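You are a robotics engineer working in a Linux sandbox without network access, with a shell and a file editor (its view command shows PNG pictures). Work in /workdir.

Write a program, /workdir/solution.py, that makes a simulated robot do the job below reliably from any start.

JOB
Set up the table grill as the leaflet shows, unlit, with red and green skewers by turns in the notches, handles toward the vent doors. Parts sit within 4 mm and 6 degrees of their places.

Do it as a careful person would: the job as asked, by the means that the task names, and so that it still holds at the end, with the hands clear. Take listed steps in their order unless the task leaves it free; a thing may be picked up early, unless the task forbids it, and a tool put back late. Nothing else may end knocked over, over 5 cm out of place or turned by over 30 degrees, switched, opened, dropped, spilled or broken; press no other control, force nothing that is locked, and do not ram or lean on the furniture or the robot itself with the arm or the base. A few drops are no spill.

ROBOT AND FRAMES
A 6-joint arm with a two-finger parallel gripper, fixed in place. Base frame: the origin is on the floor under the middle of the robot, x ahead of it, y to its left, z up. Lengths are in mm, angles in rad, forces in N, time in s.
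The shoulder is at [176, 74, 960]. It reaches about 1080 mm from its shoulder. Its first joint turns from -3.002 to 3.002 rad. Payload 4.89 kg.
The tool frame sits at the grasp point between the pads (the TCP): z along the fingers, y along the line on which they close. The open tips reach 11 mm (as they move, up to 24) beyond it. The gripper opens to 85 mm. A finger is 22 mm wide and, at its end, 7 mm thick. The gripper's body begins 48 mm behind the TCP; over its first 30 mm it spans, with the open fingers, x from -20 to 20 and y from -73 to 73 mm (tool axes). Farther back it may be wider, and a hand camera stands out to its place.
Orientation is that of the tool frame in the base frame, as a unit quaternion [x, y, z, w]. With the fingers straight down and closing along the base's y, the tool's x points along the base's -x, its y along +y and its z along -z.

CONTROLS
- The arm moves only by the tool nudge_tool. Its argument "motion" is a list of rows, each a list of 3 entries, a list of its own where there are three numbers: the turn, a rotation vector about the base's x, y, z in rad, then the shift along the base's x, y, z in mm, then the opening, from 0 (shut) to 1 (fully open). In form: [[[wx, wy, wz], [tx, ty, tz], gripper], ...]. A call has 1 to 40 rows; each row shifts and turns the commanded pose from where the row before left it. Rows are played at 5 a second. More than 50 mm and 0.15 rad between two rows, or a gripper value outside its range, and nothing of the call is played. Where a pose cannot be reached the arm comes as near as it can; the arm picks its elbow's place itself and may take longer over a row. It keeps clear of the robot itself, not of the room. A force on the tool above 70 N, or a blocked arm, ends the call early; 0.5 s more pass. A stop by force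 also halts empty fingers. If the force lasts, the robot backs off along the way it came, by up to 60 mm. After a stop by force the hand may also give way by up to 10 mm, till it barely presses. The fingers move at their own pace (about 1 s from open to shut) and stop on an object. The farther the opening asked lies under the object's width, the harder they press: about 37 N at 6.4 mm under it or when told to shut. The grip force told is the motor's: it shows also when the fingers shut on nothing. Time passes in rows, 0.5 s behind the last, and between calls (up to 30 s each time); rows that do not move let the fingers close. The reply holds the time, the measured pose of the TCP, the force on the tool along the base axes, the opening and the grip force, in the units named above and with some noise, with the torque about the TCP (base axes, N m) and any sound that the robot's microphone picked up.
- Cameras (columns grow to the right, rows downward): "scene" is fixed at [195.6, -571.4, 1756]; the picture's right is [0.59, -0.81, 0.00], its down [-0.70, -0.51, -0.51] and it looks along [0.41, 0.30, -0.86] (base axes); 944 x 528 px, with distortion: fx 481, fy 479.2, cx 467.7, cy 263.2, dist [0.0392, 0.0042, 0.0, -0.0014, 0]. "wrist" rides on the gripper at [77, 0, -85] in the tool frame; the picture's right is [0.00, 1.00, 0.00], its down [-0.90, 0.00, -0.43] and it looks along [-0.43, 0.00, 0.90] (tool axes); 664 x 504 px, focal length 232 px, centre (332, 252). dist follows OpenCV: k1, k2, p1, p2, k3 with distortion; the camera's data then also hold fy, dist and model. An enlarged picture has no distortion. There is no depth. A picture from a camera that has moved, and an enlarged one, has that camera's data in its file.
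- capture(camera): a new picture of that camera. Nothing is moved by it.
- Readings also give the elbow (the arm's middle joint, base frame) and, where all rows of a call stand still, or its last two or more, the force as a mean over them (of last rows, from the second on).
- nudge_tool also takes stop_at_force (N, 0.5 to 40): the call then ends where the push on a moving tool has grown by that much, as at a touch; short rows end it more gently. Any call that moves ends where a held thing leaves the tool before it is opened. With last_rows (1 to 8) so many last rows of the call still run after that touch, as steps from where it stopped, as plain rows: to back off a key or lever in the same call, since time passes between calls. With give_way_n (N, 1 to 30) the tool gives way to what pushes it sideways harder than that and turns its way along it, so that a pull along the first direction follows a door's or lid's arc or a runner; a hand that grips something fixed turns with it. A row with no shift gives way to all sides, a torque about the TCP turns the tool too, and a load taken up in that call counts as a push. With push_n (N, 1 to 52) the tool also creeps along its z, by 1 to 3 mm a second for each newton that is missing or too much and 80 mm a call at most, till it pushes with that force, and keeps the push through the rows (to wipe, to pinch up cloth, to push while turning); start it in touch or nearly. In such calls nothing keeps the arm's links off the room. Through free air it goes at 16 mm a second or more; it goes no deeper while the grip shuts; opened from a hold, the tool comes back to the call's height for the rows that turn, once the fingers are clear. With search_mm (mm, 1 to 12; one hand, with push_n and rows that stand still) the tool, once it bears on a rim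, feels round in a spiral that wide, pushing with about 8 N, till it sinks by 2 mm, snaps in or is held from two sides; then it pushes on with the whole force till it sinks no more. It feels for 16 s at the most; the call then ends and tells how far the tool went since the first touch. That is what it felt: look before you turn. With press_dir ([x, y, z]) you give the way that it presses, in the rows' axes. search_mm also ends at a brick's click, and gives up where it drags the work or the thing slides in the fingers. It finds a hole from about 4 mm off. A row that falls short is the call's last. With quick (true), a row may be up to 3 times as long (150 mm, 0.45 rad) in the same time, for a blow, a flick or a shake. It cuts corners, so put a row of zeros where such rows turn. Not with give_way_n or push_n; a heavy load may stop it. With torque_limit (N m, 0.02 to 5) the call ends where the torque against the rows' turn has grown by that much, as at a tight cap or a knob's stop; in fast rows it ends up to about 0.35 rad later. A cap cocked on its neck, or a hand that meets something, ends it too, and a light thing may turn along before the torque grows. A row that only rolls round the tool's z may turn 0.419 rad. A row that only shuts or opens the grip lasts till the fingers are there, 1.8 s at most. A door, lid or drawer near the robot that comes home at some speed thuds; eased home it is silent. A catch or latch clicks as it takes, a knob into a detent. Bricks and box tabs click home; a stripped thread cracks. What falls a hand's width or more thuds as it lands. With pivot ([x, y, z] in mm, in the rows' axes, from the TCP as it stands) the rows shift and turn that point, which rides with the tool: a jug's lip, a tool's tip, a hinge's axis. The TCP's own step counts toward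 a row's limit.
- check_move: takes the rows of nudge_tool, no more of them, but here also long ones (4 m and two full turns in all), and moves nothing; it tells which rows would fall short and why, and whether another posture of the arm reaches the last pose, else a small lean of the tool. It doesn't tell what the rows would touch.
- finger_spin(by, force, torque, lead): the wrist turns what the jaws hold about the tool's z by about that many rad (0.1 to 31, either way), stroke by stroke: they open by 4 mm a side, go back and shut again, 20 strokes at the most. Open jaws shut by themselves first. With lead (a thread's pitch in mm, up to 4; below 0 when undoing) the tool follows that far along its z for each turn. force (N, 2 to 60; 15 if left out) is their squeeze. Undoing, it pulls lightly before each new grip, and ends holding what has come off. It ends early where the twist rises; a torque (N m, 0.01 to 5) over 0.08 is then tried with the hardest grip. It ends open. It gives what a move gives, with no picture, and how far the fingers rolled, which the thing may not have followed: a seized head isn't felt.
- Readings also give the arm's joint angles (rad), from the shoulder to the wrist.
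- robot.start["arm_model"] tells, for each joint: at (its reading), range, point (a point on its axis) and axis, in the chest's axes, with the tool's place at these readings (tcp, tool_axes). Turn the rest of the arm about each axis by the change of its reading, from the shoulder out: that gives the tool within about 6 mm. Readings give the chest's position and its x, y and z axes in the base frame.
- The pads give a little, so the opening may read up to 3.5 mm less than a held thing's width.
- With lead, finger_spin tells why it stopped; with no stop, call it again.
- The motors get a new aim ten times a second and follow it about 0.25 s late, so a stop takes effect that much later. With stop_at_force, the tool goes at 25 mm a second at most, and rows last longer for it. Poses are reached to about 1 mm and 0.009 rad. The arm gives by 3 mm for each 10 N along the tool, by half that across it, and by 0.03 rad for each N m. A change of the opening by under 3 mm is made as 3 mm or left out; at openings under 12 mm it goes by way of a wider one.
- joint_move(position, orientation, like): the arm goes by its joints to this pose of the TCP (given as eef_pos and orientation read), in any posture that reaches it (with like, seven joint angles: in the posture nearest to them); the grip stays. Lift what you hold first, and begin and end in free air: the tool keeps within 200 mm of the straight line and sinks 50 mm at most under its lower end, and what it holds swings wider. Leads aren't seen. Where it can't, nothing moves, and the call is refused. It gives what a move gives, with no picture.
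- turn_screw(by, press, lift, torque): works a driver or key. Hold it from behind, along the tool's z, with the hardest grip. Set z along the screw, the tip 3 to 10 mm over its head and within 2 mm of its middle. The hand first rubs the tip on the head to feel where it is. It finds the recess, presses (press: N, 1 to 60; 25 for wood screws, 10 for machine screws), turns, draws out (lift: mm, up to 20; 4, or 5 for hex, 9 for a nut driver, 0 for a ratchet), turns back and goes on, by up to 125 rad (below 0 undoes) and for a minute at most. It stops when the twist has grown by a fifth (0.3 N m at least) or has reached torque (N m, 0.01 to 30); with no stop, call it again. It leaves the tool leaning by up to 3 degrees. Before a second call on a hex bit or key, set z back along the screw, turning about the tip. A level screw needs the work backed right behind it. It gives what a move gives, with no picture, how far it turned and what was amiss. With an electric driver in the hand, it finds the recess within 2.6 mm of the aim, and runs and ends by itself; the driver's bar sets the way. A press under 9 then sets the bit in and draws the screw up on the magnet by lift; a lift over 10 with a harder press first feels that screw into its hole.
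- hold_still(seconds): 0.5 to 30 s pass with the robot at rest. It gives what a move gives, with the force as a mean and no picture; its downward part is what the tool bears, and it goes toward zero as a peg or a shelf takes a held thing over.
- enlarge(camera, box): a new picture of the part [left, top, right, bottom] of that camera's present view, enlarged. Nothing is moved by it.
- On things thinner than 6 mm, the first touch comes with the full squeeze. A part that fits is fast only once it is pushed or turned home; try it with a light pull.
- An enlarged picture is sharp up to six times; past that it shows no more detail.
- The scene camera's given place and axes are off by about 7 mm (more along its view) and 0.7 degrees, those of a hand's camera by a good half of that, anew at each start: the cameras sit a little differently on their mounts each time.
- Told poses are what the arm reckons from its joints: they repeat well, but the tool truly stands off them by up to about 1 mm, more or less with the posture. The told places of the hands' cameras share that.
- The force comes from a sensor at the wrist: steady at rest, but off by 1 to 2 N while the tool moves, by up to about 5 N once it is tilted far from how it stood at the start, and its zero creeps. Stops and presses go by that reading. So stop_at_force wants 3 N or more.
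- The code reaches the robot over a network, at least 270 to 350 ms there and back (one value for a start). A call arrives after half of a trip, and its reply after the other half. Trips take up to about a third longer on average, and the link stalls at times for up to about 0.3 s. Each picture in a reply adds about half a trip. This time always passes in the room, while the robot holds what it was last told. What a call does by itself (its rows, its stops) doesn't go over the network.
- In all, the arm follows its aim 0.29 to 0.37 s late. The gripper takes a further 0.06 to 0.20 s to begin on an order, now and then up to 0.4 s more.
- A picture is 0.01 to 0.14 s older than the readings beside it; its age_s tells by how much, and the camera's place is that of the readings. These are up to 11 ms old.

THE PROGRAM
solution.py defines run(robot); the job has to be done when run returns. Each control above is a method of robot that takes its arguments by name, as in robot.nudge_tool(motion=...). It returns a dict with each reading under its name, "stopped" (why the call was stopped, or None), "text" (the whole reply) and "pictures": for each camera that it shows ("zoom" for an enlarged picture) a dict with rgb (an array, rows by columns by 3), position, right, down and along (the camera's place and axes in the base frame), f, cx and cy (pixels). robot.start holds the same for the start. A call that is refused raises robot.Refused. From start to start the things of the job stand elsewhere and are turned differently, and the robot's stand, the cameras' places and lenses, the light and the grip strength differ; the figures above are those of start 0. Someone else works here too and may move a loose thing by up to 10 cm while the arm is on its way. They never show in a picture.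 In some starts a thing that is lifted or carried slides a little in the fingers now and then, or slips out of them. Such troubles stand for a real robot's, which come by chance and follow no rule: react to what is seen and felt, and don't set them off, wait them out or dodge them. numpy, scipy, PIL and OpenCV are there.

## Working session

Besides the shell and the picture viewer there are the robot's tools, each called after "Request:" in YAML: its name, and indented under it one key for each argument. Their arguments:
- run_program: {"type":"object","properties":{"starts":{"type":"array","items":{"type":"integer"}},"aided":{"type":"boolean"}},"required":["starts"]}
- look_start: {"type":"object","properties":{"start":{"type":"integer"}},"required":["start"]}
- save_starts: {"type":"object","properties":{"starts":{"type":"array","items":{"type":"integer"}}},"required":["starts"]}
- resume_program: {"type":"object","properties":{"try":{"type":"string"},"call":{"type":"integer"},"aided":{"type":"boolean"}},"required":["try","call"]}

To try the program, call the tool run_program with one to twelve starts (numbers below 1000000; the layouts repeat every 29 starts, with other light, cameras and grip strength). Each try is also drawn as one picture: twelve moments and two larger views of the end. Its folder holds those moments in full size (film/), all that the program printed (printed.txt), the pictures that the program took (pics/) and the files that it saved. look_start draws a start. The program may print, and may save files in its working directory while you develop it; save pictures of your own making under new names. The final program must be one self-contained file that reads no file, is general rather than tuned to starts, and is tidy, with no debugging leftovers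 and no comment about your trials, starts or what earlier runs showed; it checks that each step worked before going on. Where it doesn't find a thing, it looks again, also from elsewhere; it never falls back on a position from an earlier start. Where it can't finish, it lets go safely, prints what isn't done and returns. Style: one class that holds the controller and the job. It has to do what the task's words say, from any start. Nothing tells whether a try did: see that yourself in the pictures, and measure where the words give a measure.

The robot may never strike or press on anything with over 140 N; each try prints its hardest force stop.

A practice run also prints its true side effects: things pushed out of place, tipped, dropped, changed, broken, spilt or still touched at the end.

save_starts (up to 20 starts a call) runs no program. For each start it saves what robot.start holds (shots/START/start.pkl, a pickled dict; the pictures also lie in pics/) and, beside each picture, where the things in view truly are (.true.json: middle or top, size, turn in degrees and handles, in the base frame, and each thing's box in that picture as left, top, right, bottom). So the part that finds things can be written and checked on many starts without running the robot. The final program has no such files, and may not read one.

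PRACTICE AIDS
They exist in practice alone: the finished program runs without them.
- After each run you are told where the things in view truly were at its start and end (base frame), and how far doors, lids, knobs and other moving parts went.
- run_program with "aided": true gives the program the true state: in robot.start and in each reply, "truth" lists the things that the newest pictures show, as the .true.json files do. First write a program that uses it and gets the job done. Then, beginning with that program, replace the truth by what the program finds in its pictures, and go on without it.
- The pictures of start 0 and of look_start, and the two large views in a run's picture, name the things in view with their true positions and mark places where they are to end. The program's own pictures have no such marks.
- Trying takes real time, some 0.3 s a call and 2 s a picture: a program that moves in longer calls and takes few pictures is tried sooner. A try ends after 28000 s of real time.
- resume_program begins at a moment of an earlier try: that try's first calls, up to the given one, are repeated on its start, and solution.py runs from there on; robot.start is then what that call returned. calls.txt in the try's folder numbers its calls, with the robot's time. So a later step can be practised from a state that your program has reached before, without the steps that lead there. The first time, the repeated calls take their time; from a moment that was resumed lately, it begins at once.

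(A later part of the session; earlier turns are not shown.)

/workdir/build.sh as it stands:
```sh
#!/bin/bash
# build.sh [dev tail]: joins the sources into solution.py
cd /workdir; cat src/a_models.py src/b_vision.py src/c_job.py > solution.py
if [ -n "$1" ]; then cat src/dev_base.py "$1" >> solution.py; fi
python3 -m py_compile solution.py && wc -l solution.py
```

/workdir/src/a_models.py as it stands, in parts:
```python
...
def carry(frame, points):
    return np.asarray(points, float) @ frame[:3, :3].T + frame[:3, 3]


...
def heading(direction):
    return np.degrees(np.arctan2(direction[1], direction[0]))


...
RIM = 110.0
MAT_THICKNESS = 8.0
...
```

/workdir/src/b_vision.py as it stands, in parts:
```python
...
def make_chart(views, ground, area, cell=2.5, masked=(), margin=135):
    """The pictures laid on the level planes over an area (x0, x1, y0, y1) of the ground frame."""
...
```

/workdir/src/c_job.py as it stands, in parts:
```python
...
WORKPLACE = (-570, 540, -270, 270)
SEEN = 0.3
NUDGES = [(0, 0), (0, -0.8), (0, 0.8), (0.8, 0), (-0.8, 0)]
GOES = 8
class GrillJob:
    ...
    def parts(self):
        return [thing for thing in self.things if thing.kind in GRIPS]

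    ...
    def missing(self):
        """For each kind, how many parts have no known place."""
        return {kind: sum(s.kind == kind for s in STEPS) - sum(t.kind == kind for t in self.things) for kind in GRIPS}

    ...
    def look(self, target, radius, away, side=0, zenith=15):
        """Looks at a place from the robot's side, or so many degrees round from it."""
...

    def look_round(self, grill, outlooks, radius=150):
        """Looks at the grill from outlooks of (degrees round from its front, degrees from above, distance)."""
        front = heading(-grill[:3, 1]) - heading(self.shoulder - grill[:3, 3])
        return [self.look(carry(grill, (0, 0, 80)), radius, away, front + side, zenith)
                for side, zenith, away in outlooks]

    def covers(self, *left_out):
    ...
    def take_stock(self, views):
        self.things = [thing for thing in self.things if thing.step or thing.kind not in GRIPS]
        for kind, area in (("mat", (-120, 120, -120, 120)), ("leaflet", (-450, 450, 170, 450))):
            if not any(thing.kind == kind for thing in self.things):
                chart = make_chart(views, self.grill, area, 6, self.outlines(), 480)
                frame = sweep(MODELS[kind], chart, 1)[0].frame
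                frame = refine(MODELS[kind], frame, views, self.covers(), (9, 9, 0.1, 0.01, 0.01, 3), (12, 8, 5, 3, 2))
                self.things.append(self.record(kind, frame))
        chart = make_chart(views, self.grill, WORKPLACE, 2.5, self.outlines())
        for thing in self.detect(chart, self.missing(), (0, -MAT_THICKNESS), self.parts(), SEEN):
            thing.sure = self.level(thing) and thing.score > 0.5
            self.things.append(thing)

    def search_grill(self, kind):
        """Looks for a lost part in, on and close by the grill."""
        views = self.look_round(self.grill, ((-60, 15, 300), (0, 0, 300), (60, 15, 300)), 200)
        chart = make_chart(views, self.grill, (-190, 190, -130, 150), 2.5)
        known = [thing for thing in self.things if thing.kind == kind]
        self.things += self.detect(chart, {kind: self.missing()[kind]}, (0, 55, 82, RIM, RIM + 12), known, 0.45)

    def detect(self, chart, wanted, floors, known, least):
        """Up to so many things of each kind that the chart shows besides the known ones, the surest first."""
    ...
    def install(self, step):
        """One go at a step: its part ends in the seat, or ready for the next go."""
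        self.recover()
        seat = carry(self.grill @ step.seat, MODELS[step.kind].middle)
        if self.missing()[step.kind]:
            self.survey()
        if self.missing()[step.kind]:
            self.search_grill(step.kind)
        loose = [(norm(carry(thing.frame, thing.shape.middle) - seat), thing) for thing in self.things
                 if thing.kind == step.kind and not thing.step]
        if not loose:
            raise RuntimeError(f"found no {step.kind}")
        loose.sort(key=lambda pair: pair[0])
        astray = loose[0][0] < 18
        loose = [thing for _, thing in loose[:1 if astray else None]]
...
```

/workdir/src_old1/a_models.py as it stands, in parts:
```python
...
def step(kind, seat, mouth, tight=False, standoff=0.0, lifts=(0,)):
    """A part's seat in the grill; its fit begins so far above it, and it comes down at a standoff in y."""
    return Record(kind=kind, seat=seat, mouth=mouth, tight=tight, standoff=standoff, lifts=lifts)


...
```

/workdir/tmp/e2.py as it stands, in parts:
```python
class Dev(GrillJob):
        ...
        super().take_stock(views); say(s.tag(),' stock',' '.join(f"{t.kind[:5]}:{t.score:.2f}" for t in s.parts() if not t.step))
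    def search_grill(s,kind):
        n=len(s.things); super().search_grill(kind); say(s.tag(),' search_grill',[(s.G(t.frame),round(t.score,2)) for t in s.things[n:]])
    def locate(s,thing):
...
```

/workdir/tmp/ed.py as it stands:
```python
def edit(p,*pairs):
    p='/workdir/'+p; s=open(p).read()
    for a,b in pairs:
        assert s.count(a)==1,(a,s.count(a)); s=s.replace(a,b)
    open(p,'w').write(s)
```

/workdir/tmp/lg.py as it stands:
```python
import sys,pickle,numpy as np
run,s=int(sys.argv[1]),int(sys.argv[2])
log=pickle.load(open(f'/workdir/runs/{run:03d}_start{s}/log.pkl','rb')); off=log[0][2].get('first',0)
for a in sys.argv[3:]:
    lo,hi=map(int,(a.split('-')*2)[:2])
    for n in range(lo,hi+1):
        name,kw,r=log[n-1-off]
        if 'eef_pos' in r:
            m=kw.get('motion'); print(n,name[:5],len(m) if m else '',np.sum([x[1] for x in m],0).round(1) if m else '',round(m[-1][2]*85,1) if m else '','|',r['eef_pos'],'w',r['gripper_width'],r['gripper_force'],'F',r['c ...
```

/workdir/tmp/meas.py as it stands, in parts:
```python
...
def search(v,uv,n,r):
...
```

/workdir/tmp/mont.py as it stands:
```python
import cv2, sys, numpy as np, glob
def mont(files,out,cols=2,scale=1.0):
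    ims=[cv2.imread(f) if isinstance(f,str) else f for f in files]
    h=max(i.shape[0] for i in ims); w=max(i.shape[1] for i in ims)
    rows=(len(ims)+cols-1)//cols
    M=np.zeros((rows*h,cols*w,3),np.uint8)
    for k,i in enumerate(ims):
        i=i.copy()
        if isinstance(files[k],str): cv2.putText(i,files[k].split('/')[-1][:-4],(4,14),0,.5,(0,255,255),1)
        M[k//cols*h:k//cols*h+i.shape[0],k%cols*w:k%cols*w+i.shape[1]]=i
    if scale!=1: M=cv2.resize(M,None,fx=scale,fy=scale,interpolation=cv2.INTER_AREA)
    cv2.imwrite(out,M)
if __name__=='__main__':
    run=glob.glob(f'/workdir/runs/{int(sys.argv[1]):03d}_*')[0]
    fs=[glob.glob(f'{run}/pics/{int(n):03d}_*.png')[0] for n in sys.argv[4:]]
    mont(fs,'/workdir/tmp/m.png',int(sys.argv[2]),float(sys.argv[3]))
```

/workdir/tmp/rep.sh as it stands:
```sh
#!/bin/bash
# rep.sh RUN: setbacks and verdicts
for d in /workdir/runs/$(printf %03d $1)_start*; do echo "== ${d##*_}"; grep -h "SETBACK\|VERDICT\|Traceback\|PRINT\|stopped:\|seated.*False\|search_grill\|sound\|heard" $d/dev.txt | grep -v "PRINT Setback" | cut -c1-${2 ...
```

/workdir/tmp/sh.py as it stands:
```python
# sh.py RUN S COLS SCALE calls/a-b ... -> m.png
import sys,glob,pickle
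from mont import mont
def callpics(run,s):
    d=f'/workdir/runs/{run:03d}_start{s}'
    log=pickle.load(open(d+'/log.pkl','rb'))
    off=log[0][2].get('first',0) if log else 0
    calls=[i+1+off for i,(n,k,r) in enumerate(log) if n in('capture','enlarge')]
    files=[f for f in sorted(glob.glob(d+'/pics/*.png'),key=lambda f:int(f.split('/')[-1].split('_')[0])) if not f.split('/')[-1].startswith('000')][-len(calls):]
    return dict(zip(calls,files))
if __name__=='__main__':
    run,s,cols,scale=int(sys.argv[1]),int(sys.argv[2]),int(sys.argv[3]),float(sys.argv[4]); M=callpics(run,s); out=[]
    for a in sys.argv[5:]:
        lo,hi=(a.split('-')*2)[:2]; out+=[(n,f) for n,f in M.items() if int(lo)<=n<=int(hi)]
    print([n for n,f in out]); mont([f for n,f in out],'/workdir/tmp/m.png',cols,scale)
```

View /workdir/tmp/m.png

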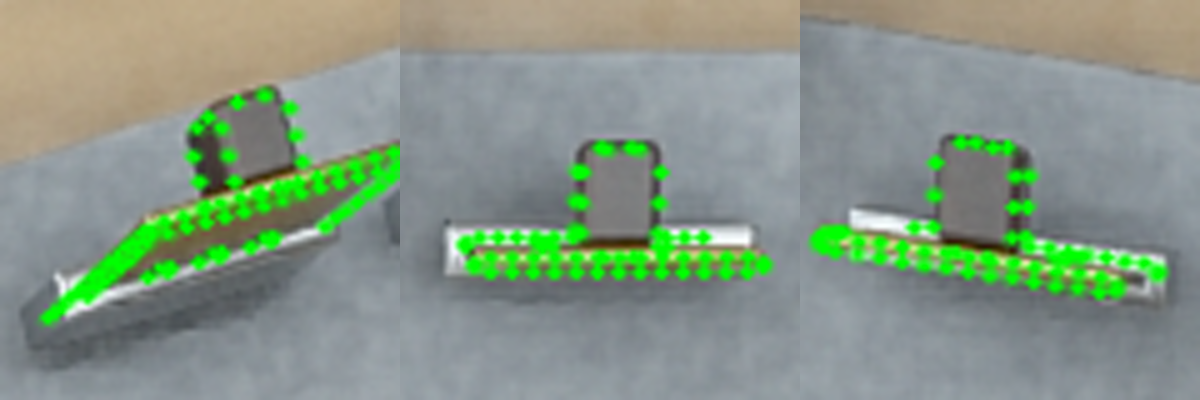

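```bash
cd /workdir && python3 - <<'E'
exec(open('tmp/ed.py').read())
edit('src/c_job.py',
('''SEEN = 0.3
''','''HIDEOUTS = [Record(middle=(-340, -140, 25), outlooks=((-50, 30, 280), (0, 45, 280), (50, 30, 280)),
                   area=(-440, -240, -200, -80), floors=(0,)),
            Record(middle=(0, 0, 80), outlooks=((-60, 15, 300), (0, 0, 300), (60, 15, 300)),
                   area=(-190, 190, -130, 150), floors=(0, 55, 82, RIM, RIM + 12))]
'''),
('''    def look_round(self, grill, outlooks, radius=150):
        """Looks at the grill from outlooks of (degrees round from its front, degrees from above, distance)."""
        front = heading(-grill[:3, 1]) - heading(self.shoulder - grill[:3, 3])
        return [self.look(carry(grill, (0, 0, 80)), radius, away, front + side, zenith)
                for side, zenith, away in outlooks]
''','''    def look_round(self, grill, outlooks, radius=150, middle=(0, 0, 80)):
        """Looks from outlooks of (degrees round from the grill's front, degrees from above, distance)."""
        target = carry(grill, middle)
        front = heading(-grill[:3, 1]) - heading(self.shoulder - target)
        return [self.look(target, radius, away, front + side, zenith) for side, zenith, away in outlooks]
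'''),
('''(0, -MAT_THICKNESS), self.parts(), SEEN):''','''(0, -MAT_THICKNESS), self.parts(), 0.3 if self.side else 0.42):'''),
('''    def search_grill(self, kind):
        """Looks for a lost part in, on and close by the grill."""
        views = self.look_round(self.grill, ((-60, 15, 300), (0, 0, 300), (60, 15, 300)), 200)
        chart = make_chart(views, self.grill, (-190, 190, -130, 150), 2.5)
        known = [thing for thing in self.things if thing.kind == kind]
        self.things += self.detect(chart, {kind: self.missing()[kind]}, (0, 55, 82, RIM, RIM + 12), known, 0.45)
''','''    def search(self, kind, hideout):
        """Looks for lost parts of a kind where the survey shows little: in the doors' stands or at the grill."""
        views = self.look_round(self.grill, hideout.outlooks, 200, hideout.middle)
        chart = make_chart(views, self.grill, hideout.area, 2.5)
        known = [thing for thing in self.things if thing.kind == kind]
        self.things += self.detect(chart, {kind: self.missing()[kind]}, hideout.floors, known, 0.45)
'''),
('''        if self.missing()[step.kind]:
            self.search_grill(step.kind)
''','''        for hideout in HIDEOUTS:
            if self.missing()[step.kind]:
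                self.search(step.kind, hideout)
'''),
)
edit('tmp/e2.py',('''    def search_grill(s,kind):
        n=len(s.things); super().search_grill(kind);''','''    def search(s,kind,h):
        n=len(s.things); super().search(kind,h);'''))
E
./build.sh tmp/e2.py && OMP_NUM_THREADS=1 python3 tmp/mock.py 16 0 7
```

```text
1567 solution.py
0 done 17 sim 783 cpu 13
7 done 17 sim 844 cpu 11
```

Request:
run_program:
  starts: [30,3,5,8,9,11]
  aided: true

```text
start 30: the program ran to its end; ended at 1186 s after 565 calls; force stops 0; side effects: none; picture: runs/018_start30/film.png
truly, at the start (base frame, mm): table grill middle [750.0, 120.0, 803.0], turned -90.0 degrees; ash pan middle [750.0, 495.0, 759.0], turned 0.0 degrees; fire grate middle [750.0, 360.0, 759.0], turned 0.0 degrees; glaze pot middle [542.0, 323.0, 774.0], turned 86.0 degrees; charcoal log middle [590.0, -80.0, 761.0], turned -106.0 degrees; charcoal log middle [590.0, -144.0, 761.0], turned -106.0 degrees; charcoal log middle [590.0, -208.0, 761.0], turned -106.0 degrees; charcoal log middle [590.0, -272.0, 761.0], turned -106.0 degrees; vent door middle [558.0, 569.0, 750.0], turned -24.0 degrees; vent door middle [570.0, 415.0, 775.0], turned -90.0 degrees; notched rail middle [557.0, 120.0, 759.0], turned -90.0 degrees; notched rail middle [597.0, 120.0, 759.0], turned -90.0 degrees; tuna skewer middle [762.0, -55.0, 758.0], turned -90.0 degrees; leek skewer middle [762.0, -199.0, 758.0], turned -90.0 degrees; tuna skewer middle [762.0, -103.0, 758.0], turned -90.0 degrees; leek skewer middle [823.0, -255.0, 758.0], turned 94.0 degrees
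truly, at the end (base frame, mm): table grill middle [750.0, 120.0, 803.0], turned -90.0 degrees; ash pan middle [727.0, 120.0, 787.0], turned -90.0 degrees; fire grate middle [725.0, 120.0, 809.0], turned -90.0 degrees; glaze pot middle [833.0, 120.0, 840.0], turned 56.0 degrees; charcoal log middle [748.0, 176.0, 816.0], turned 140.0 degrees; charcoal log middle [750.0, 62.0, 816.0], turned 140.0 degrees; charcoal log middle [705.0, 179.0, 816.0], turned 140.0 degrees; charcoal log middle [705.0, 61.0, 816.0], turned 140.0 degrees; vent door middle [635.0, 60.0, 800.0], turned -90.0 degrees; vent door middle [635.0, 180.0, 800.0], turned -90.0 degrees; notched rail middle [679.0, 120.0, 859.0], turned -90.0 degrees; notched rail middle [772.0, 120.0, 859.0], turned -90.0 degrees; tuna skewer middle [705.0, 63.0, 864.0], turned -90.0 degrees; leek skewer middle [704.0, 177.0, 864.0], turned -90.0 degrees; tuna skewer middle [704.0, 215.0, 864.0], turned -90.0 degrees; leek skewer middle [704.0, 101.0, 864.0], turned -90.0 degrees

start 3: the program ran to its end; ended at 947 s after 458 calls; force stops 0; side effects: none; picture: runs/018_start3/film.png
truly, at the start (base frame, mm): table grill middle [580.0, -339.0, 803.0], turned -135.0 degrees; ash pan middle [922.0, -66.0, 759.0], turned -117.0 degrees; fire grate middle [750.0, -170.0, 759.0], turned -45.0 degrees; glaze pot middle [608.0, -78.0, 774.0], turned -135.0 degrees; charcoal log middle [325.0, -368.0, 761.0], turned -174.0 degrees; charcoal log middle [280.0, -413.0, 761.0], turned -174.0 degrees; charcoal log middle [235.0, -458.0, 761.0], turned -174.0 degrees; charcoal log middle [190.0, -503.0, 761.0], turned -174.0 degrees; vent door middle [724.0, 61.0, 775.0], turned -135.0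 degrees; vent door middle [661.0, -3.0, 775.0], turned -135.0 degrees; notched rail middle [443.0, -203.0, 759.0], turned -135.0 degrees; notched rail middle [472.0, -231.0, 759.0], turned -135.0 degrees; tuna skewer middle [465.0, -471.0, 758.0], turned -135.0 degrees; leek skewer middle [363.0, -573.0, 758.0], turned -135.0 degrees; tuna skewer middle [431.0, -505.0, 758.0], turned -135.0 degrees; leek skewer middle [329.0, -607.0, 758.0], turned -135.0 degrees
truly, at the end (base frame, mm): table grill middle [580.0, -339.0, 803.0], turned -135.0 degrees; ash pan middle [562.0, -322.0, 787.0], turned -135.0 degrees; fire grate middle [562.0, -323.0, 809.0], turned -135.0 degrees; glaze pot middle [638.0, -398.0, 840.0], turned -144.0 degrees; charcoal log middle [618.0, -296.0, 816.0], turned 119.0 degrees; charcoal log middle [535.0, -377.0, 816.0], turned 119.0 degrees; charcoal log middle [588.0, -267.0, 816.0], turned 119.0 degrees; charcoal log middle [506.0, -348.0, 816.0], turned 119.0 degrees; vent door middle [456.0, -300.0, 801.0], turned -135.0 degrees; vent door middle [540.0, -216.0, 800.0], turned -135.0 degrees; notched rail middle [529.0, -290.0, 859.0], turned -135.0 degrees; notched rail middle [594.0, -355.0, 859.0], turned -135.0 degrees; tuna skewer middle [507.0, -347.0, 864.0], turned -135.0 degrees; leek skewer middle [587.0, -266.0, 864.0], turned -135.0 degrees; tuna skewer middle [613.0, -239.0, 864.0], turned -135.0 degrees; leek skewer middle [534.0, -321.0, 864.0], turned -135.0 degrees

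start 5: the program ran to its end; ended at 1040 s after 497 calls; force stops 0; side effects: none; picture: runs/018_start5/film.png
truly, at the start (base frame, mm): table grill middle [585.0, -339.0, 803.0], turned -136.0 degrees; ash pan middle [917.0, -72.0, 759.0], turned -3.0 degrees; fire grate middle [757.0, -172.0, 759.0], turned -46.0 degrees; glaze pot middle [600.0, -82.0, 774.0], turned -93.0 degrees; charcoal log middle [330.0, -363.0, 761.0], turned -178.0 degrees; charcoal log middle [284.0, -408.0, 761.0], turned -178.0 degrees; charcoal log middle [238.0, -452.0, 761.0], turned -178.0 degrees; charcoal log middle [192.0, -497.0, 761.0], turned -178.0 degrees; vent door middle [710.0, 48.0, 761.0], turned -82.0 degrees; vent door middle [636.0, 11.0, 747.0], turned -93.0 degrees; notched rail middle [451.0, -200.0, 759.0], turned -136.0 degrees; notched rail middle [479.0, -229.0, 759.0], turned -136.0 degrees; tuna skewer middle [468.0, -469.0, 758.0], turned -136.0 degrees; leek skewer middle [364.0, -569.0, 758.0], turned -136.0 degrees; tuna skewer middle [433.0, -503.0, 758.0], turned -136.0 degrees; leek skewer middle [330.0, -603.0, 758.0], turned -136.0 degrees
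truly, at the end (base frame, mm): table grill middle [585.0, -339.0, 803.0], turned -136.0 degrees; ash pan middle [567.0, -321.0, 787.0], turned 44.0 degrees; fire grate middle [568.0, -321.0, 809.0], turned -136.0 degrees; glaze pot middle [643.0, -399.0, 840.0], turned -106.0 degrees; charcoal log middle [625.0, -294.0, 816.0], turned -18.0 degrees; charcoal log middle [541.0, -377.0, 816.0], turned -18.0 degrees; charcoal log middle [595.0, -266.0, 816.0], turned -18.0 degrees; charcoal log middle [511.0, -348.0, 816.0], turned -18.0 degrees; vent door middle [462.0, -298.0, 800.0], turned -136.0 degrees; vent door middle [547.0, -215.0, 800.0], turned -136.0 degrees; notched rail middle [563.0, -260.0, 845.0], turned 44.0 degrees; notched rail middle [600.0, -354.0, 859.0], turned -136.0 degrees; tuna skewer middle [512.0, -346.0, 862.0], turned -136.0 degrees; leek skewer middle [593.0, -265.0, 862.0], turned -136.0 degrees; tuna skewer middle [619.0, -240.0, 865.0], turned -135.0 degrees; leek skewer middle [539.0, -319.0, 862.0], turned -136.0 degrees

start 8: the program ran to its end; ended at 1176 s after 443 calls; force stops 0; side effects: none; picture: runs/018_start8/film.png
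truly, at the start (base frame, mm): table grill middle [410.0, 650.0, 803.0], turned -45.0 degrees; ash pan middle [147.0, 982.0, 759.0], turned 59.0 degrees; fire grate middle [240.0, 820.0, 759.0], turned 45.0 degrees; glaze pot middle [147.0, 642.0, 774.0], turned -54.0 degrees; charcoal log middle [438.0, 396.0, 761.0], turned -94.0 degrees; charcoal log middle [484.0, 351.0, 761.0], turned -94.0 degrees; charcoal log middle [529.0, 306.0, 761.0], turned -94.0 degrees; charcoal log middle [574.0, 260.0, 761.0], turned -94.0 degrees; vent door middle [-40.0, 866.0, 745.0], turned 27.0 degrees; vent door middle [-5.0, 754.0, 751.0], turned 73.0 degrees; notched rail middle [273.0, 514.0, 759.0], turned -45.0 degrees; notched rail middle [302.0, 542.0, 759.0], turned -45.0 degrees; tuna skewer middle [542.0, 535.0, 758.0], turned -45.0 degrees; leek skewer middle [644.0, 434.0, 758.0], turned -45.0 degrees; tuna skewer middle [576.0, 501.0, 758.0], turned -45.0 degrees; leek skewer middle [678.0, 400.0, 758.0], turned -45.0 degrees
truly, at the end (base frame, mm): table grill middle [410.0, 650.0, 803.0], turned -45.0 degrees; ash pan middle [392.0, 633.0, 787.0], turned -45.0 degrees; fire grate middle [391.0, 633.0, 809.0], turned -45.0 degrees; glaze pot middle [147.0, 642.0, 774.0], turned -54.0 degrees; charcoal log middle [366.0, 689.0, 816.0], turned 14.0 degrees; charcoal log middle [448.0, 606.0, 816.0], turned 14.0 degrees; charcoal log middle [336.0, 659.0, 816.0], turned 14.0 degrees; charcoal log middle [419.0, 576.0, 816.0], turned 14.0 degrees; vent door middle [286.0, 611.0, 801.0], turned -45.0 degrees; vent door middle [7.0, 768.0, 760.0], turned 63.0 degrees; notched rail middle [273.0, 514.0, 759.0], turned -45.0 degrees; notched rail middle [302.0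, 542.0, 759.0], turned -45.0 degrees; tuna skewer middle [542.0, 535.0, 758.0], turned -45.0 degrees; leek skewer middle [644.0, 434.0, 758.0], turned -45.0 degrees; tuna skewer middle [576.0, 501.0, 758.0], turned -45.0 degrees; leek skewer middle [678.0, 400.0, 758.0], turned -45.0 degrees

start 9: the program ran to its end; ended at 1178 s after 563 calls; force stops 0; side effects: none; picture: runs/018_start9/film.png
truly, at the start (base frame, mm): table grill middle [721.0, -410.0, 803.0], turned -135.0 degrees; ash pan middle [1024.0, -92.0, 759.0], turned -1.0 degrees; fire grate middle [891.0, -240.0, 759.0], turned -45.0 degrees; glaze pot middle [781.0, -131.0, 774.0], turned -30.0 degrees; charcoal log middle [467.0, -438.0, 761.0], turned -151.0 degrees; charcoal log middle [422.0, -484.0, 761.0], turned -151.0 degrees; charcoal log middle [376.0, -529.0, 761.0], turned -151.0 degrees; charcoal log middle [331.0, -574.0, 761.0], turned -151.0 degrees; vent door middle [901.0, 48.0, 750.0], turned -93.0 degrees; vent door middle [811.0, -38.0, 753.0], turned -14.0 degrees; notched rail middle [585.0, -274.0, 759.0], turned -135.0 degrees; notched rail middle [613.0, -302.0, 759.0], turned -135.0 degrees; tuna skewer middle [606.0, -542.0, 758.0], turned -135.0 degrees; leek skewer middle [504.0, -644.0, 758.0], turned -135.0 degrees; tuna skewer middle [572.0, -576.0, 758.0], turned -135.0 degrees; leek skewer middle [470.0, -678.0, 758.0], turned -135.0 degrees
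truly, at the end (base frame, mm): table grill middle [721.0, -410.0, 803.0], turned -135.0 degrees; ash pan middle [704.0, -393.0, 787.0], turned -135.0 degrees; fire grate middle [704.0, -393.0, 809.0], turned -135.0 degrees; glaze pot middle [781.0, -469.0, 840.0], turned -114.0 degrees; charcoal log middle [761.0, -367.0, 816.0], turned 133.0 degrees; charcoal log middle [678.0, -448.0, 816.0], turned 133.0 degrees; charcoal log middle [730.0, -337.0, 816.0], turned 133.0 degrees; charcoal log middle [648.0, -420.0, 816.0], turned 133.0 degrees; vent door middle [597.0, -371.0, 800.0], turned -135.0 degrees; vent door middle [682.0, -286.0, 800.0], turned -135.0 degrees; notched rail middle [671.0, -360.0, 859.0], turned -135.0 degrees; notched rail middle [736.0, -426.0, 859.0], turned -135.0 degrees; tuna skewer middle [648.0, -418.0, 864.0], turned -135.0 degrees; leek skewer middle [728.0, -337.0, 864.0], turned -135.0 degrees; tuna skewer middle [754.0, -309.0, 864.0], turned -135.0 degrees; leek skewer middle [674.0, -390.0, 864.0], turned -135.0 degrees

start 11: the program ran to its end; ended at 1048 s after 496 calls; force stops 0; side effects: none; picture: runs/018_start11/film.png
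truly, at the start (base frame, mm): table grill middle [622.0, -436.0, 803.0], turned -135.0 degrees; ash pan middle [921.0, -138.0, 759.0], turned 127.0 degrees; fire grate middle [792.0, -267.0, 759.0], turned -45.0 degrees; glaze pot middle [645.0, -193.0, 774.0], turned 153.0 degrees; charcoal log middle [368.0, -466.0, 761.0], turned -165.0 degrees; charcoal log middle [323.0, -511.0, 761.0], turned -165.0 degrees; charcoal log middle [278.0, -556.0, 761.0], turned -165.0 degrees; charcoal log middle [233.0, -602.0, 761.0], turned -165.0 degrees; vent door middle [750.0, -5.0, 747.0], turned -102.0 degrees; vent door middle [749.0, -86.0, 761.0], turned -34.0 degrees; notched rail middle [485.0, -281.0, 759.0], turned 39.0 degrees; notched rail middle [514.0, -329.0, 759.0], turned -135.0 degrees; tuna skewer middle [508.0, -569.0, 758.0], turned -135.0 degrees; leek skewer middle [406.0, -671.0, 758.0], turned -135.0 degrees; tuna skewer middle [474.0, -603.0, 758.0], turned -135.0 degrees; leek skewer middle [372.0, -705.0, 758.0], turned -135.0 degrees
truly, at the end (base frame, mm): table grill middle [623.0, -436.0, 803.0], turned -135.0 degrees; ash pan middle [606.0, -419.0, 787.0], turned 45.0 degrees; fire grate middle [605.0, -419.0, 809.0], turned -135.0 degrees; glaze pot middle [682.0, -496.0, 840.0], turned 142.0 degrees; charcoal log middle [661.0, -394.0, 816.0], turned 135.0 degrees; charcoal log middle [582.0, -478.0, 816.0], turned 135.0 degrees; charcoal log middle [632.0, -364.0, 816.0], turned 135.0 degrees; charcoal log middle [550.0, -446.0, 816.0], turned 135.0 degrees; vent door middle [498.0, -398.0, 800.0], turned -135.0 degrees; vent door middle [583.0, -313.0, 800.0], turned -135.0 degrees; notched rail middle [572.0, -387.0, 859.0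], turned -135.0 degrees; notched rail middle [638.0, -452.0, 859.0], turned -135.0 degrees; tuna skewer middle [550.0, -445.0, 864.0], turned -135.0 degrees; leek skewer middle [629.0, -363.0, 864.0], turned -135.0 degrees; tuna skewer middle [657.0, -337.0, 864.0], turned -135.0 degrees; leek skewer middle [576.0, -417.0, 864.0], turned -135.0 degrees
```

```bash
cd /workdir; tmp/rep.sh 18 330 | grep -v "^    \[.*stopped in row"; grep -h "grill error" runs/018*/dev.txt
```

```text
== start11
[154 t334]  seated log 2 False 0.54 [ 0.18  5.32 -0.84 -0.    0.62  0.14]
[158 t346]  seated log 2 False 0.54 [-0.51  4.68 -2.07 -4.3  -1.11 -0.44]
  PRINT The grill is set up.
VERDICT ash 0.8 | fir 0.7 | log 2.4[1.2, 2.0, -0.5] | log 5.5[0.5, 5.4, -0.5] | log 0.7 | log 0.7 | ven 1.0 | ven 1.2 | rai 0.6 | rai 1.2 | gla 1.7 | red 1.2 | gre 1.8 | red ? | gre 1.3 | red 1.4 | gre ?
== start3
[160 t338]  seated log 2 False 0.55 [ 2.58  0.28  2.6   1.7  -1.39 -0.21]
[180 t400]  search_grill [(array([-385.02, -145.77,   -0.86,    1.88,    0.16,   -0.51]), np.float64(0.54)), (array([-294.82, -147.03,   -0.73,    0.69,   -0.07,   -0.45]), np.float64(0.51))]
  PRINT The grill is set up.
VERDICT ash 0.8 | fir 1.7 | log 1.2 | log 0.9 | log 1.9 | log 1.5 | ven 1.8 | ven 0.9 | rai 1.5 | rai 1.7 | gla 0.5 | red 2.4[1.1, -1.8, 1.0] | gre 1.5 | red ? | gre 1.6 | red 1.1 | gre ?
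== start30
[165 t357]  seated log 2 False 0.69 [ 2.43  2.98 -0.38  0.54 -0.   -1.31]
[165 t357]  seated log 2 False 0.57 [ 0.1   4.73  0.05  0.06 -0.21 -0.38]
[169 t369]  seated log 2 False 0.72 [ 2.14  3.02 -0.7   0.07  0.14 -1.19]
[173 t381]  seated log 2 False 0.58 [-0.87  4.66 -2.49 -3.37 -2.1  -1.25]
[189 t432]  search_grill [(array([-294.63, -144.51,   -0.97,    1.24,   -0.54,   -0.09]), np.float64(0.56))]
[382 t804]    SETBACK the glaze pot doesn't go in
  PRINT The grill is set up.
VERDICT ash 1.7 | fir 0.6 | log 3.3[1.7, 2.7, -0.5] | log 4.7[-0.3, 4.7, -0.5] | log 1.4 | log 0.9 | ven 0.6 | ven 0.6 t4 | rai 0.3 | rai 0.4 | gla 0.5 | red 1.0 | gre 1.0 | red ? | gre 1.0 | red 1.4 | gre ?
== start5
[299 t648]    SETBACK the fingers didn't get the rail
  PRINT The grill is set up.
VERDICT ash 0.4 | fir 0.9 | log 2.4[-2.1, 1.0, -0.5] | log 2.1 | log 0.5 | log 1.4 | ven 1.1 t4 | ven 1.1 t4 | rai 0.3 | rai ? | gla 1.5 | red 2.6[1.6, -0.6, 2.0] | gre 1.3 | red ? | gre 1.0 | red 1.3 | gre ?
== start8
[198 t437]    SETBACK the fingers didn't get the vent door
[199 t443]    SETBACK the arm didn't get there (None)
[204 t453]    SETBACK the vent door isn't where it was
[220 t506]  search_grill []
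[226 t524]  search_grill []
[261 t630]  search_grill []
[267 t647]  search_grill []
[325 t781]  search_grill []
[331 t799]  search_grill []
[331 t799]    SETBACK found no vent door
[347 t854]  search_grill []
[353 t872]  search_grill [(array([143.47,  33.57,  56.85,  -9.28,  -9.41,  89.82]), np.float64(0.6))]
[357 t889]    SETBACK the vent door isn't where it was
[371 t937]    SETBACK the vent door isn't where it was
[387 t990]  search_grill []
[393 t1008]  search_grill [(array([144.31,  33.92,  56.92,  -9.51, -10.26,  89.9 ]), np.float64(0.53))]
[397 t1024]    SETBACK the vent door isn't where it was
[411 t1071]    SETBACK found no way to take the vent door
[415 t1084]    SETBACK found no way to take the vent door
[419 t1097]    SETBACK the vent door isn't where it was
[435 t1150]  search_grill []
[441 t1167]  search_grill []
[441 t1167]    SETBACK found no vent door
  PRINT Not done: vent door, rail, rail, glaze pot, red skewer, green skewer, red skewer, green skewer, red skewer, green skewer
VERDICT ash 0.4 | fir 1.2 | log 1.5 | log 1.0 | log 1.1 | log 1.6 | ven 0.9 | ven ? | rai ? | rai ? | gla ? | red ? | gre ? | red ? | gre ? | red ? | gre ?
== start9
[177 t370]  seated log 1 False 0.51 [ 3.46  0.13  0.01  0.02 -0.01 -0.31]
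[200 t436]    SETBACK the fingers didn't get the vent door
[201 t442]    SETBACK the arm didn't get there (None)
[372 t793]    SETBACK the glaze pot has moved
[376 t802]    SETBACK the glaze pot isn't where it was
[557 t1160]  seated red skewer 3 False 0.66 [ 1.23 -2.51  1.91 -0.16  0.68 -0.55]
  PRINT The grill is set up.
VERDICT ash 0.9 | fir 1.0 | log 3.1[-0.9, 2.9, -0.5] | log 1.6 | log 0.7 | log 0.6 | ven 0.9 | ven 0.6 | rai 0.6 | rai 0.8 | gla 1.7 | red 1.9 | gre 1.1 | red ? | gre 1.7 | red 1.0 | gre ?
grill error [-0.  -1.8  0.1]
grill error [ 0.6 -1.5  1.2]
grill error [ 1.  -0.3  0.9]
grill error [-0.7  1.2 -0.2]
grill error [-0.4  0.5  2.4]
grill error [-0.1 -0.4  1.2]
```

```bash
cd /workdir && cat > tmp/dv.sh <<'E'
#!/bin/bash
# dv.sh RUN S from to
awk -v a=$3 -v b=$4 '{n=$0; sub(/^ *\[/,"",n); n=n+0; if(n>=a&&n<=b) print}' /workdir/runs/$(printf %03d $1)_start$2/dev.txt | sed 's/^ *\[\([0-9]*\) t[0-9]*\]/\1/; s/  */ /g; s/\[ /[/g' | cut -c1-${5:-170}
E
chmod +x tmp/dv.sh; tmp/dv.sh 18 11 60 160 | grep "lower\|seated\|locate"; cd tmp; python3 lg.py 18 11 141-150 | cut -c1-120;  ./dv.sh 18 30 60 175 | grep "lower\|seated\|locate"
```

```text
61 lower True 65.4 went [-0.1 0.3 -63.8] F [1.0, -0.8, -2.2] thing [-0.16 0.08 50.07 -0.03 -0.54 -179.84]
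66 seated fire grate 1 True 0.65 [-0.25 -0.23 -0.05 -0.02 -0.01 0.1 ]
80 lower True 59.9 went [0.9 -0.6 -55.9] F [-1.3, 0.4, 0.9] thing [-58.01 20.18 70.51 0.05 -0.02 0.11]
87 seated log 1 True 0.52 [1.19 -0.17 -0.02 -0.02 0.01 0.03]
100 lower True 60.3 went [-0.2 -0.1 -54.8] F [-1.6, 0.1, 1.3] thing [58.15 19.94 72.11 -0.31 -0.5 179.89]
107 seated log 1 True 0.55 [-0.31 0.11 -0.03 0.01 -0.02 -0.37]
121 lower True 60.0 went [-0.1 0.4 -54.1] F [0.8, -1.2, 1.1] thing [-59.08 -19.97 72.34 -0.13 0.11 0.1 ]
128 seated log 1 True 0.49 [-0.39 -0.05 -0.02 0. -0.01 -0.28]
143 lower True 60.1 went [1. -0.1 -57.2] F [0.1, -0.7, 0.2] thing [58.79 -21.07 69.58 0.31 -0.49 -179.86]
150 seated log 1 True 0.47 [0.4 0.36 -0.02 0.01 -0.01 0.19]
154 seated log 2 True 0.6 [2.08 1.69 0.62 -0.15 -0.66 0.35]
154 seated log 2 False 0.54 [0.18 5.32 -0.84 -0. 0.62 0.14]
154 seated log 2 True 0.58 [-0.01 0.07 -0.08 0.64 -0.25 -0.33]
154 seated log 2 True 0.54 [0.2 0.28 -0.6 0.12 0.64 0.15]
158 locate [57.42 24.7 66.68 -5.21 -1.74 -0.71] 0.55
158 seated log 2 False 0.54 [-0.51 4.68 -2.07 -4.3 -1.11 -0.44]
141 nudge 2 [-0.1 -0.1 -0.5] 0.0 | [549.9, -447.1, 893.8] w 30.8 30.0 F [-0.3, -0.3, -0.4] [0.04, -0.04, -0.02] 
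142 nudge 2 [-0.1  0.  -0.2] 0.0 | [550.0, -447.0, 893.7] w 30.8 29.7 F [0.1, -0.3, -0.4] [0.04, 0.03, -0.01] 
143 nudge 18 [  0.    0.  -60.1] 0.0 | [549.2, -447.6, 836.5] w 30.8 29.9 F [0.1, -0.7, 0.2] [0.06, -0.02, -0.02] stoppe
144 nudge 2 [0. 0. 0.] 32.2 | [549.2, -447.7, 836.9] w 32.4 0.0 F [0.7, -0.6, 0.8] [0.07, 0.1, -0.01] 
145 nudge 2 [0. 0. 0.] 28.0 | [549.2, -447.6, 837.1] w 30.8 17.0 F [-0.8, -0.4, 2.8] [0.06, -0.07, -0.02] 
146 nudge 2 [0. 0. 0.] 32.2 | [549.7, -447.4, 837.0] w 32.4 0.1 F [-0.9, -1.0, 1.2] [0.13, -0.08, 0.0] 
147 nudge 4 [ 0.  0. 18.] 32.2 | [549.6, -447.3, 855.0] w 32.4 0.1 F [-0.7, 0.1, -0.3] [-0.02, -0.09, -0.03] 
148 nudge 4 [ 0.  0. 45.] 32.2 | [549.4, -447.1, 899.8] w 32.4 0.1 F [-0.4, 0.3, -0.3] [-0.02, -0.04, -0.02] 
149 nudge 2 [0. 0. 0.] 85.0 | [549.2, -447.2, 899.7] w 84.8 0.0 F [-0.7, -0.1, -0.3] [0.03, -0.08, -0.02] 
67 lower True 64.7 went [0.2 -0.6 -62.1] F [0.5, -0.1, -3.7] thing [0.37 -0.61 50.62 -0.05 -0.64 179.84]
72 seated fire grate 1 True 0.73 [0.03 -0.47 -0.02 -0. 0.01 -0.13]
86 lower True 59.9 went [0.6 -0.5 -53.9] F [-0.7, 0.2, 0.2] thing [-56.95 20.34 72.53 0.38 0.3 0.08]
93 seated log 1 True 0.63 [1.89 -0.49 -0.03 -0.01 0.01 -1.14]
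110 lower True 59.5 went [-0.1 0.2 -54.3] F [-0.6, 0.2, -0.2] thing [57.88 20.85 71.72 -0.01 -0.7 179.83]
117 seated log 1 True 0.55 [0.22 0.11 -0. -0. -0.01 0.31]
131 lower True 59.8 went [-0.3 0.6 -55. ] F [1.7, 0.0, 0.2] thing [-58.22 -19.7 71.5 -0.2 0.09 -0.2 ]
138 seated log 1 True 0.51 [-1.67 0.5 -0.04 0.01 0.01 -0.68]
154 lower True 60.3 went [-0.3 0.1 -56.9] F [1.3, 0.3, 0.1] thing [58.14 -20.42 70.07 -0.07 0.09 179.87]
161 seated log 1 True 0.52 [0.99 0.21 -0.02 0.01 -0.01 -0.14]
165 seated log 2 False 0.69 [2.43 2.98 -0.38 0.54 -0. -1.31]
165 seated log 2 False 0.57 [0.1 4.73 0.05 0.06 -0.21 -0.38]
165 seated log 2 True 0.67 [-0.94 0.59 -0.5 0.56 0.44 -0.66]
165 seated log 2 True 0.55 [0.91 0.23 -1.02 0.21 -0.38 -0.13]
169 locate [-55.94 23.36 67.82 0.09 0.15 -1.24] 0.72
169 seated log 2 False 0.72 [2.14 3.02 -0.7 0.07 0.14 -1.19]
173 locate [57.85 24.72 66.1 -4.21 -2.66 -1.52] 0.59
173 seated log 2 False 0.58 [-0.87 4.66 -2.49 -3.37 -2.1 -1.25]
```

```bash
cd /workdir && tmp/dv.sh 18 5 265 345; tmp/dv.sh 18 8 175 205; tmp/dv.sh 18 9 190 215
```

```text
269 seated vent door 1 True 0.73 [-0.19 1.14 0.47 2.27 0.01 -0.24]
269 INSTALL rail [0. 46.5]
269 plan c4.7 w12 lean 14/0 roll -1.6/-1.6 in 5.5 out 3.8@22 lift 0 at [-0.01 -127.44 -0. ]
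271 approach 0.81 [-0.12 -0.47 0.11 -0.02 0.01 0.19]
276 picked width 12.4 cmd 0.0 N 42.6
278 regard 0.8 slide [-0.4 -0.22 0.37 -0.18 0.36 -0.11]
278 grill 0.71 [0.24 0.14 0.12 0.04]
280 regard 0.8 slide [0.02 0.04 0.02 -0.19 0.02 0. ]
280 grill 0.74 [-0.21 0.22 -0.04 -0.07]
287 lower True 15.1 went [-0.1 0.3 -10.7] F [0.2, -0.9, -1.8] thing [0.28 47.01 102.32 -0.11 0.26 -0.04]
292 seated rail 1 True 0.78 [0.14 0.09 -0. 0.01 -0.01 -0.08]
292 INSTALL rail [0. -46.5]
292 plan c3.1 w12 lean 0/0 roll -1.6/-1.6 in 7.0 out 3.8@22 lift 0 at [0.02 -168.75 -0. ]
294 approach 0.87 [-0.32 0.55 0.11 -0.36 0.07 0.26]
299 SETBACK the fingers didn't get the rail
299 INSTALL rail [0. -46.5]
304 locate [30.5 -134. -0. 0. 0. 0.17] 0.59
304 plan c4.3 w12 lean 8/0 roll 1.5/-1.6 in 5.2 out 3.8@22 lift 0 at [30.5 -134. -0. ]
306 approach 0.67 [-0.26 -0.37 0.09 0.15 -0.23 0.07]
311 picked width 12.4 cmd 0.0 N 42.7
313 regard 0.59 slide [-0.39 -0.24 1.89 0.39 -0.55 0.03]
313 grill 0.73 [-0.06 0.12 -0.26 0. ]
315 regard 0.57 slide [0.16 -0.01 -0.11 0.57 0.33 -0.05]
315 grill 0.73 [0.25 0.36 -0.39 0.05]
322 lower True 14.7 went [-0.1 -0.2 -10.7] F [-0.3, -1.0, -0.3] thing [-0.79 -46.18 101.66 0.39 0.02 179.88]
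327 seated rail 1 True 0.62 [-2.25 -0.29 -0. 0.01 -0. -0.16]
327 INSTALL glaze pot [0. 107.4]
327 plan c1.9 w46 lean 0/0 roll 0.2/0.0 in 7.0 out 5.0@56 lift 0 at [-190.7 -149.17 -0. ]
329 approach 0.58 [1.17 0.16 0.64 -0.18 -0.55 2.27]
334 picked width 45.5 cmd 0.0 N 40.9
336 regard 0.64 slide [0.14 -0.18 0.53 -0.23 -0.48 -0.05]
337 grill 0.52 [0.42 -0.03 -0.21 0.07]
339 regard 0.63 slide [-0.02 -0.1 0.15 0.22 0.15 0.01]
340 grill 0.64 [0.48 -0.12 -0.33 0.14]
179 seated log 1 True 0.53 [0.49 -1.07 -0.04 0.01 -0.01 -0.04]
183 seated log 2 True 0.61 [2.22 0.46 0.51 -0.13 0.02 0.14]
183 seated log 2 True 0.57 [0.59 0.28 -0.17 -0.05 1. -0.02]
183 seated log 2 True 0.61 [2.12 -0.54 1.19 0.73 0.67 0.15]
183 seated log 2 True 0.54 [1.01 -1.06 0.43 0.3 1.19 -0.08]
183 INSTALL vent door [-60. -80.2]
187 locate [-391.75 -208.58 -3.37 44.18 52.13 111.06] 0.82
191 locate [-497.41 -131.99 -6.32 53.14 38.08 64.74] 0.81
191 plan c3.6 w56 lean 42/65 roll -1.6/0.0 in 2.8 out 5.0@66 lift 0 at [-391.75 -208.58 -3.37]
193 approach 0.59 [1.27 -2.53 0.82 -1.86 -1.36 -0.24]
198 SETBACK the fingers didn't get the vent door
198 INSTALL vent door [-60. -80.2]
199 locate [-390.62 -206.25 -4.77 44.18 49.45 110.67] 0.82
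199 SETBACK the arm didn't get there (None)
199 INSTALL vent door [-60. -80.2]
204 locate [-360.24 -178.34 -4.73 9.11 -2.78 -166.01] 0.33
204 SETBACK the vent door isn't where it was
204 INSTALL vent door [-60. -80.2]
193 locate [-470.11 -149.55 -7.01 48.99 18.22 39.25] 0.8
193 plan c19.0 w56 lean 29/28 roll -1.4/0.0 in 1.6 out 5.0@66 lift 0 at [-351.94 -188.09 0.88]
195 approach 0.85 [-0.44 -0.03 -0.55 -0.25 -0.1 0.27]
200 SETBACK the fingers didn't get the vent door
200 INSTALL vent door [-60. -80.2]
201 locate [-352.12 -188.7 0.58 37.18 62.24 108.1 ] 0.8
201 SETBACK the arm didn't get there (None)
201 INSTALL vent door [-60. -80.2]
206 locate [-311.6 -196.53 -1.39 32.94 -52.87 -145.88] 0.38
206 plan c3.6 w56 lean 23/57 roll 0.2/-0.3 in 5.3 out 5.0@66 lift 0 at [-311.6 -196.53 -1.39]
208 approach 0.33 [0.93 -1.26 -0.8 -0.31 -1.34 -1.14]
214 picked width 54.1 cmd 0.0 N 36.7
```

```bash
cd /workdir/tmp && python3 lg.py 18 5 294-301 | cut -c1-150; python3 lg.py 18 8 193-201 | cut -c1-200; python3 lg.py 18 9 195-203 | cut -c1-200;  python3 sh.py 18 5 3 0.66 294 302 304 306 313 327
```

```text
295 nudge 2 [0. 0. 0.] 26.0 | [449.0, -199.1, 850.2] w 26.5 0.1 F [-0.9, 0.1, -0.4] [0.0, -0.13, 0.01] 
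296 nudge 3 [  0.7  -1.1 -22.8] 26.0 | [449.9, -200.8, 826.8] w 26.5 0.1 F [-0.3, -1.0, 0.0] [0.16, -0.02, 0.0] 
297 nudge 9 [  0.    0.  -41.4] 26.0 | [450.0, -200.8, 785.8] w 26.5 0.0 F [-0.3, -0.7, -0.1] [0.13, -0.04, 0.0] 
298 nudge 2 [0. 0. 0.] 0.0 | [450.0, -200.8, 785.8] w 0.0 34.8 F [-0.1, -1.0, -0.1] [0.17, -0.02, 0.01] 
299 nudge 2 [0. 0. 0.] 26.0 | [450.0, -200.8, 785.8] w 26.0 0.0 F [-0.2, -0.6, 0.1] [0.12, -0.03, 0.0] 
300 nudge 23 [-12.7  38.6 135.8] 26.0 | [436.9, -162.4, 921.6] w 26.0 0.0 F [-0.5, -0.4, -1.0] [0.08, -0.09, -0.03] 
301 nudge 2 [0. 0. 0.] 85.0 | [436.9, -162.4, 921.6] w 85.1 0.0 F [-0.7, -0.7, -1.0] [0.12, -0.12, -0.03] 
194 nudge 2 [0. 0. 0.] 62.0 | [7.1, 744.4, 843.0] w 62.4 0.0 F [1.1, 0.7, 0.1] [0.0, 0.18, 0.11] 
195 nudge 3 [  1.5   0.4 -23.1] 62.0 | [8.9, 744.6, 819.3] w 62.4 0.0 F [1.3, 0.9, -0.2] [0.01, 0.22, 0.14] 
196 nudge 9 [  0.    0.  -41.4] 62.0 | [8.3, 744.0, 779.8] w 62.7 1.6 F [-0.6, -1.1, 4.0] [-0.19, 0.22, 0.12] 
197 nudge 2 [0. 0. 0.] 0.0 | [8.2, 744.8, 784.7] w 23.5 22.7 F [-2.5, -1.1, 13.7] [-0.15, 0.69, 0.14] 
198 nudge 2 [0. 0. 0.] 62.0 | [7.9, 744.7, 788.5] w 61.9 0.0 F [1.3, 0.7, -0.9] [0.05, 0.28, 0.12] 
199 nudge 28 [-13.9   5.7  50.8] 62.0 | [-4.2, 751.8, 829.0] w 61.9 0.0 F [0.1, 0.3, -0.7] [-0.06, 0.03, -0.01] 
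200 nudge 10 [-3.   0.4 10.3] 62.0 | [-6.8, 752.1, 839.4] w 61.9 0.0 F [-0.2, 0.4, -0.6] [-0.05, -0.02, -0.01] 
201 nudge 2 [0. 0. 0.] 85.0 | [-6.8, 752.1, 839.4] w 85.1 0.0 F [-0.4, 0.7, -0.6] [-0.1, -0.05, -0.02] 
196 nudge 2 [0. 0. 0.] 62.0 | [810.5, -37.8, 850.4] w 62.3 0.1 F [1.1, -0.8, 0.3] [0.18, 0.13, -0.05] 
197 nudge 3 [ -0.2   0.8 -23.8] 62.0 | [810.2, -36.9, 826.1] w 62.3 0.2 F [1.1, -0.6, 0.2] [0.11, 0.13, -0.04] 
198 nudge 9 [  0.    0.  -41.5] 62.0 | [810.1, -36.9, 784.9] w 62.3 0.0 F [1.5, -0.5, 0.3] [0.11, 0.18, -0.06] 
199 nudge 2 [0. 0. 0.] 0.0 | [809.3, -36.2, 792.8] w 19.1 31.9 F [-5.8, -0.8, 19.0] [0.3, 0.95, -0.12] 
200 nudge 2 [0. 0. 0.] 62.0 | [808.4, -35.2, 796.1] w 62.1 0.1 F [1.2, -1.1, 0.3] [0.19, 0.15, -0.06] 
201 nudge 26 [-0.3  1.1 44.8] 62.0 | [810.4, -35.1, 829.2] w 62.1 0.2 F [0.3, 0.0, 0.1] [0.02, 0.05, -0.01] 
202 nudge 10 [-0.3  2.  11.7] 62.0 | [809.5, -33.3, 841.2] w 62.1 0.2 F [-0.2, 0.1, 0.1] [0.01, -0.02, -0.01] 
203 nudge 2 [0. 0. 0.] 85.0 | [809.5, -33.3, 841.2] w 85.1 0.0 F [-0.2, -0.1, -0.1] [0.04, -0.03, -0.03] 
[294, 302, 304, 306, 313, 327]
```

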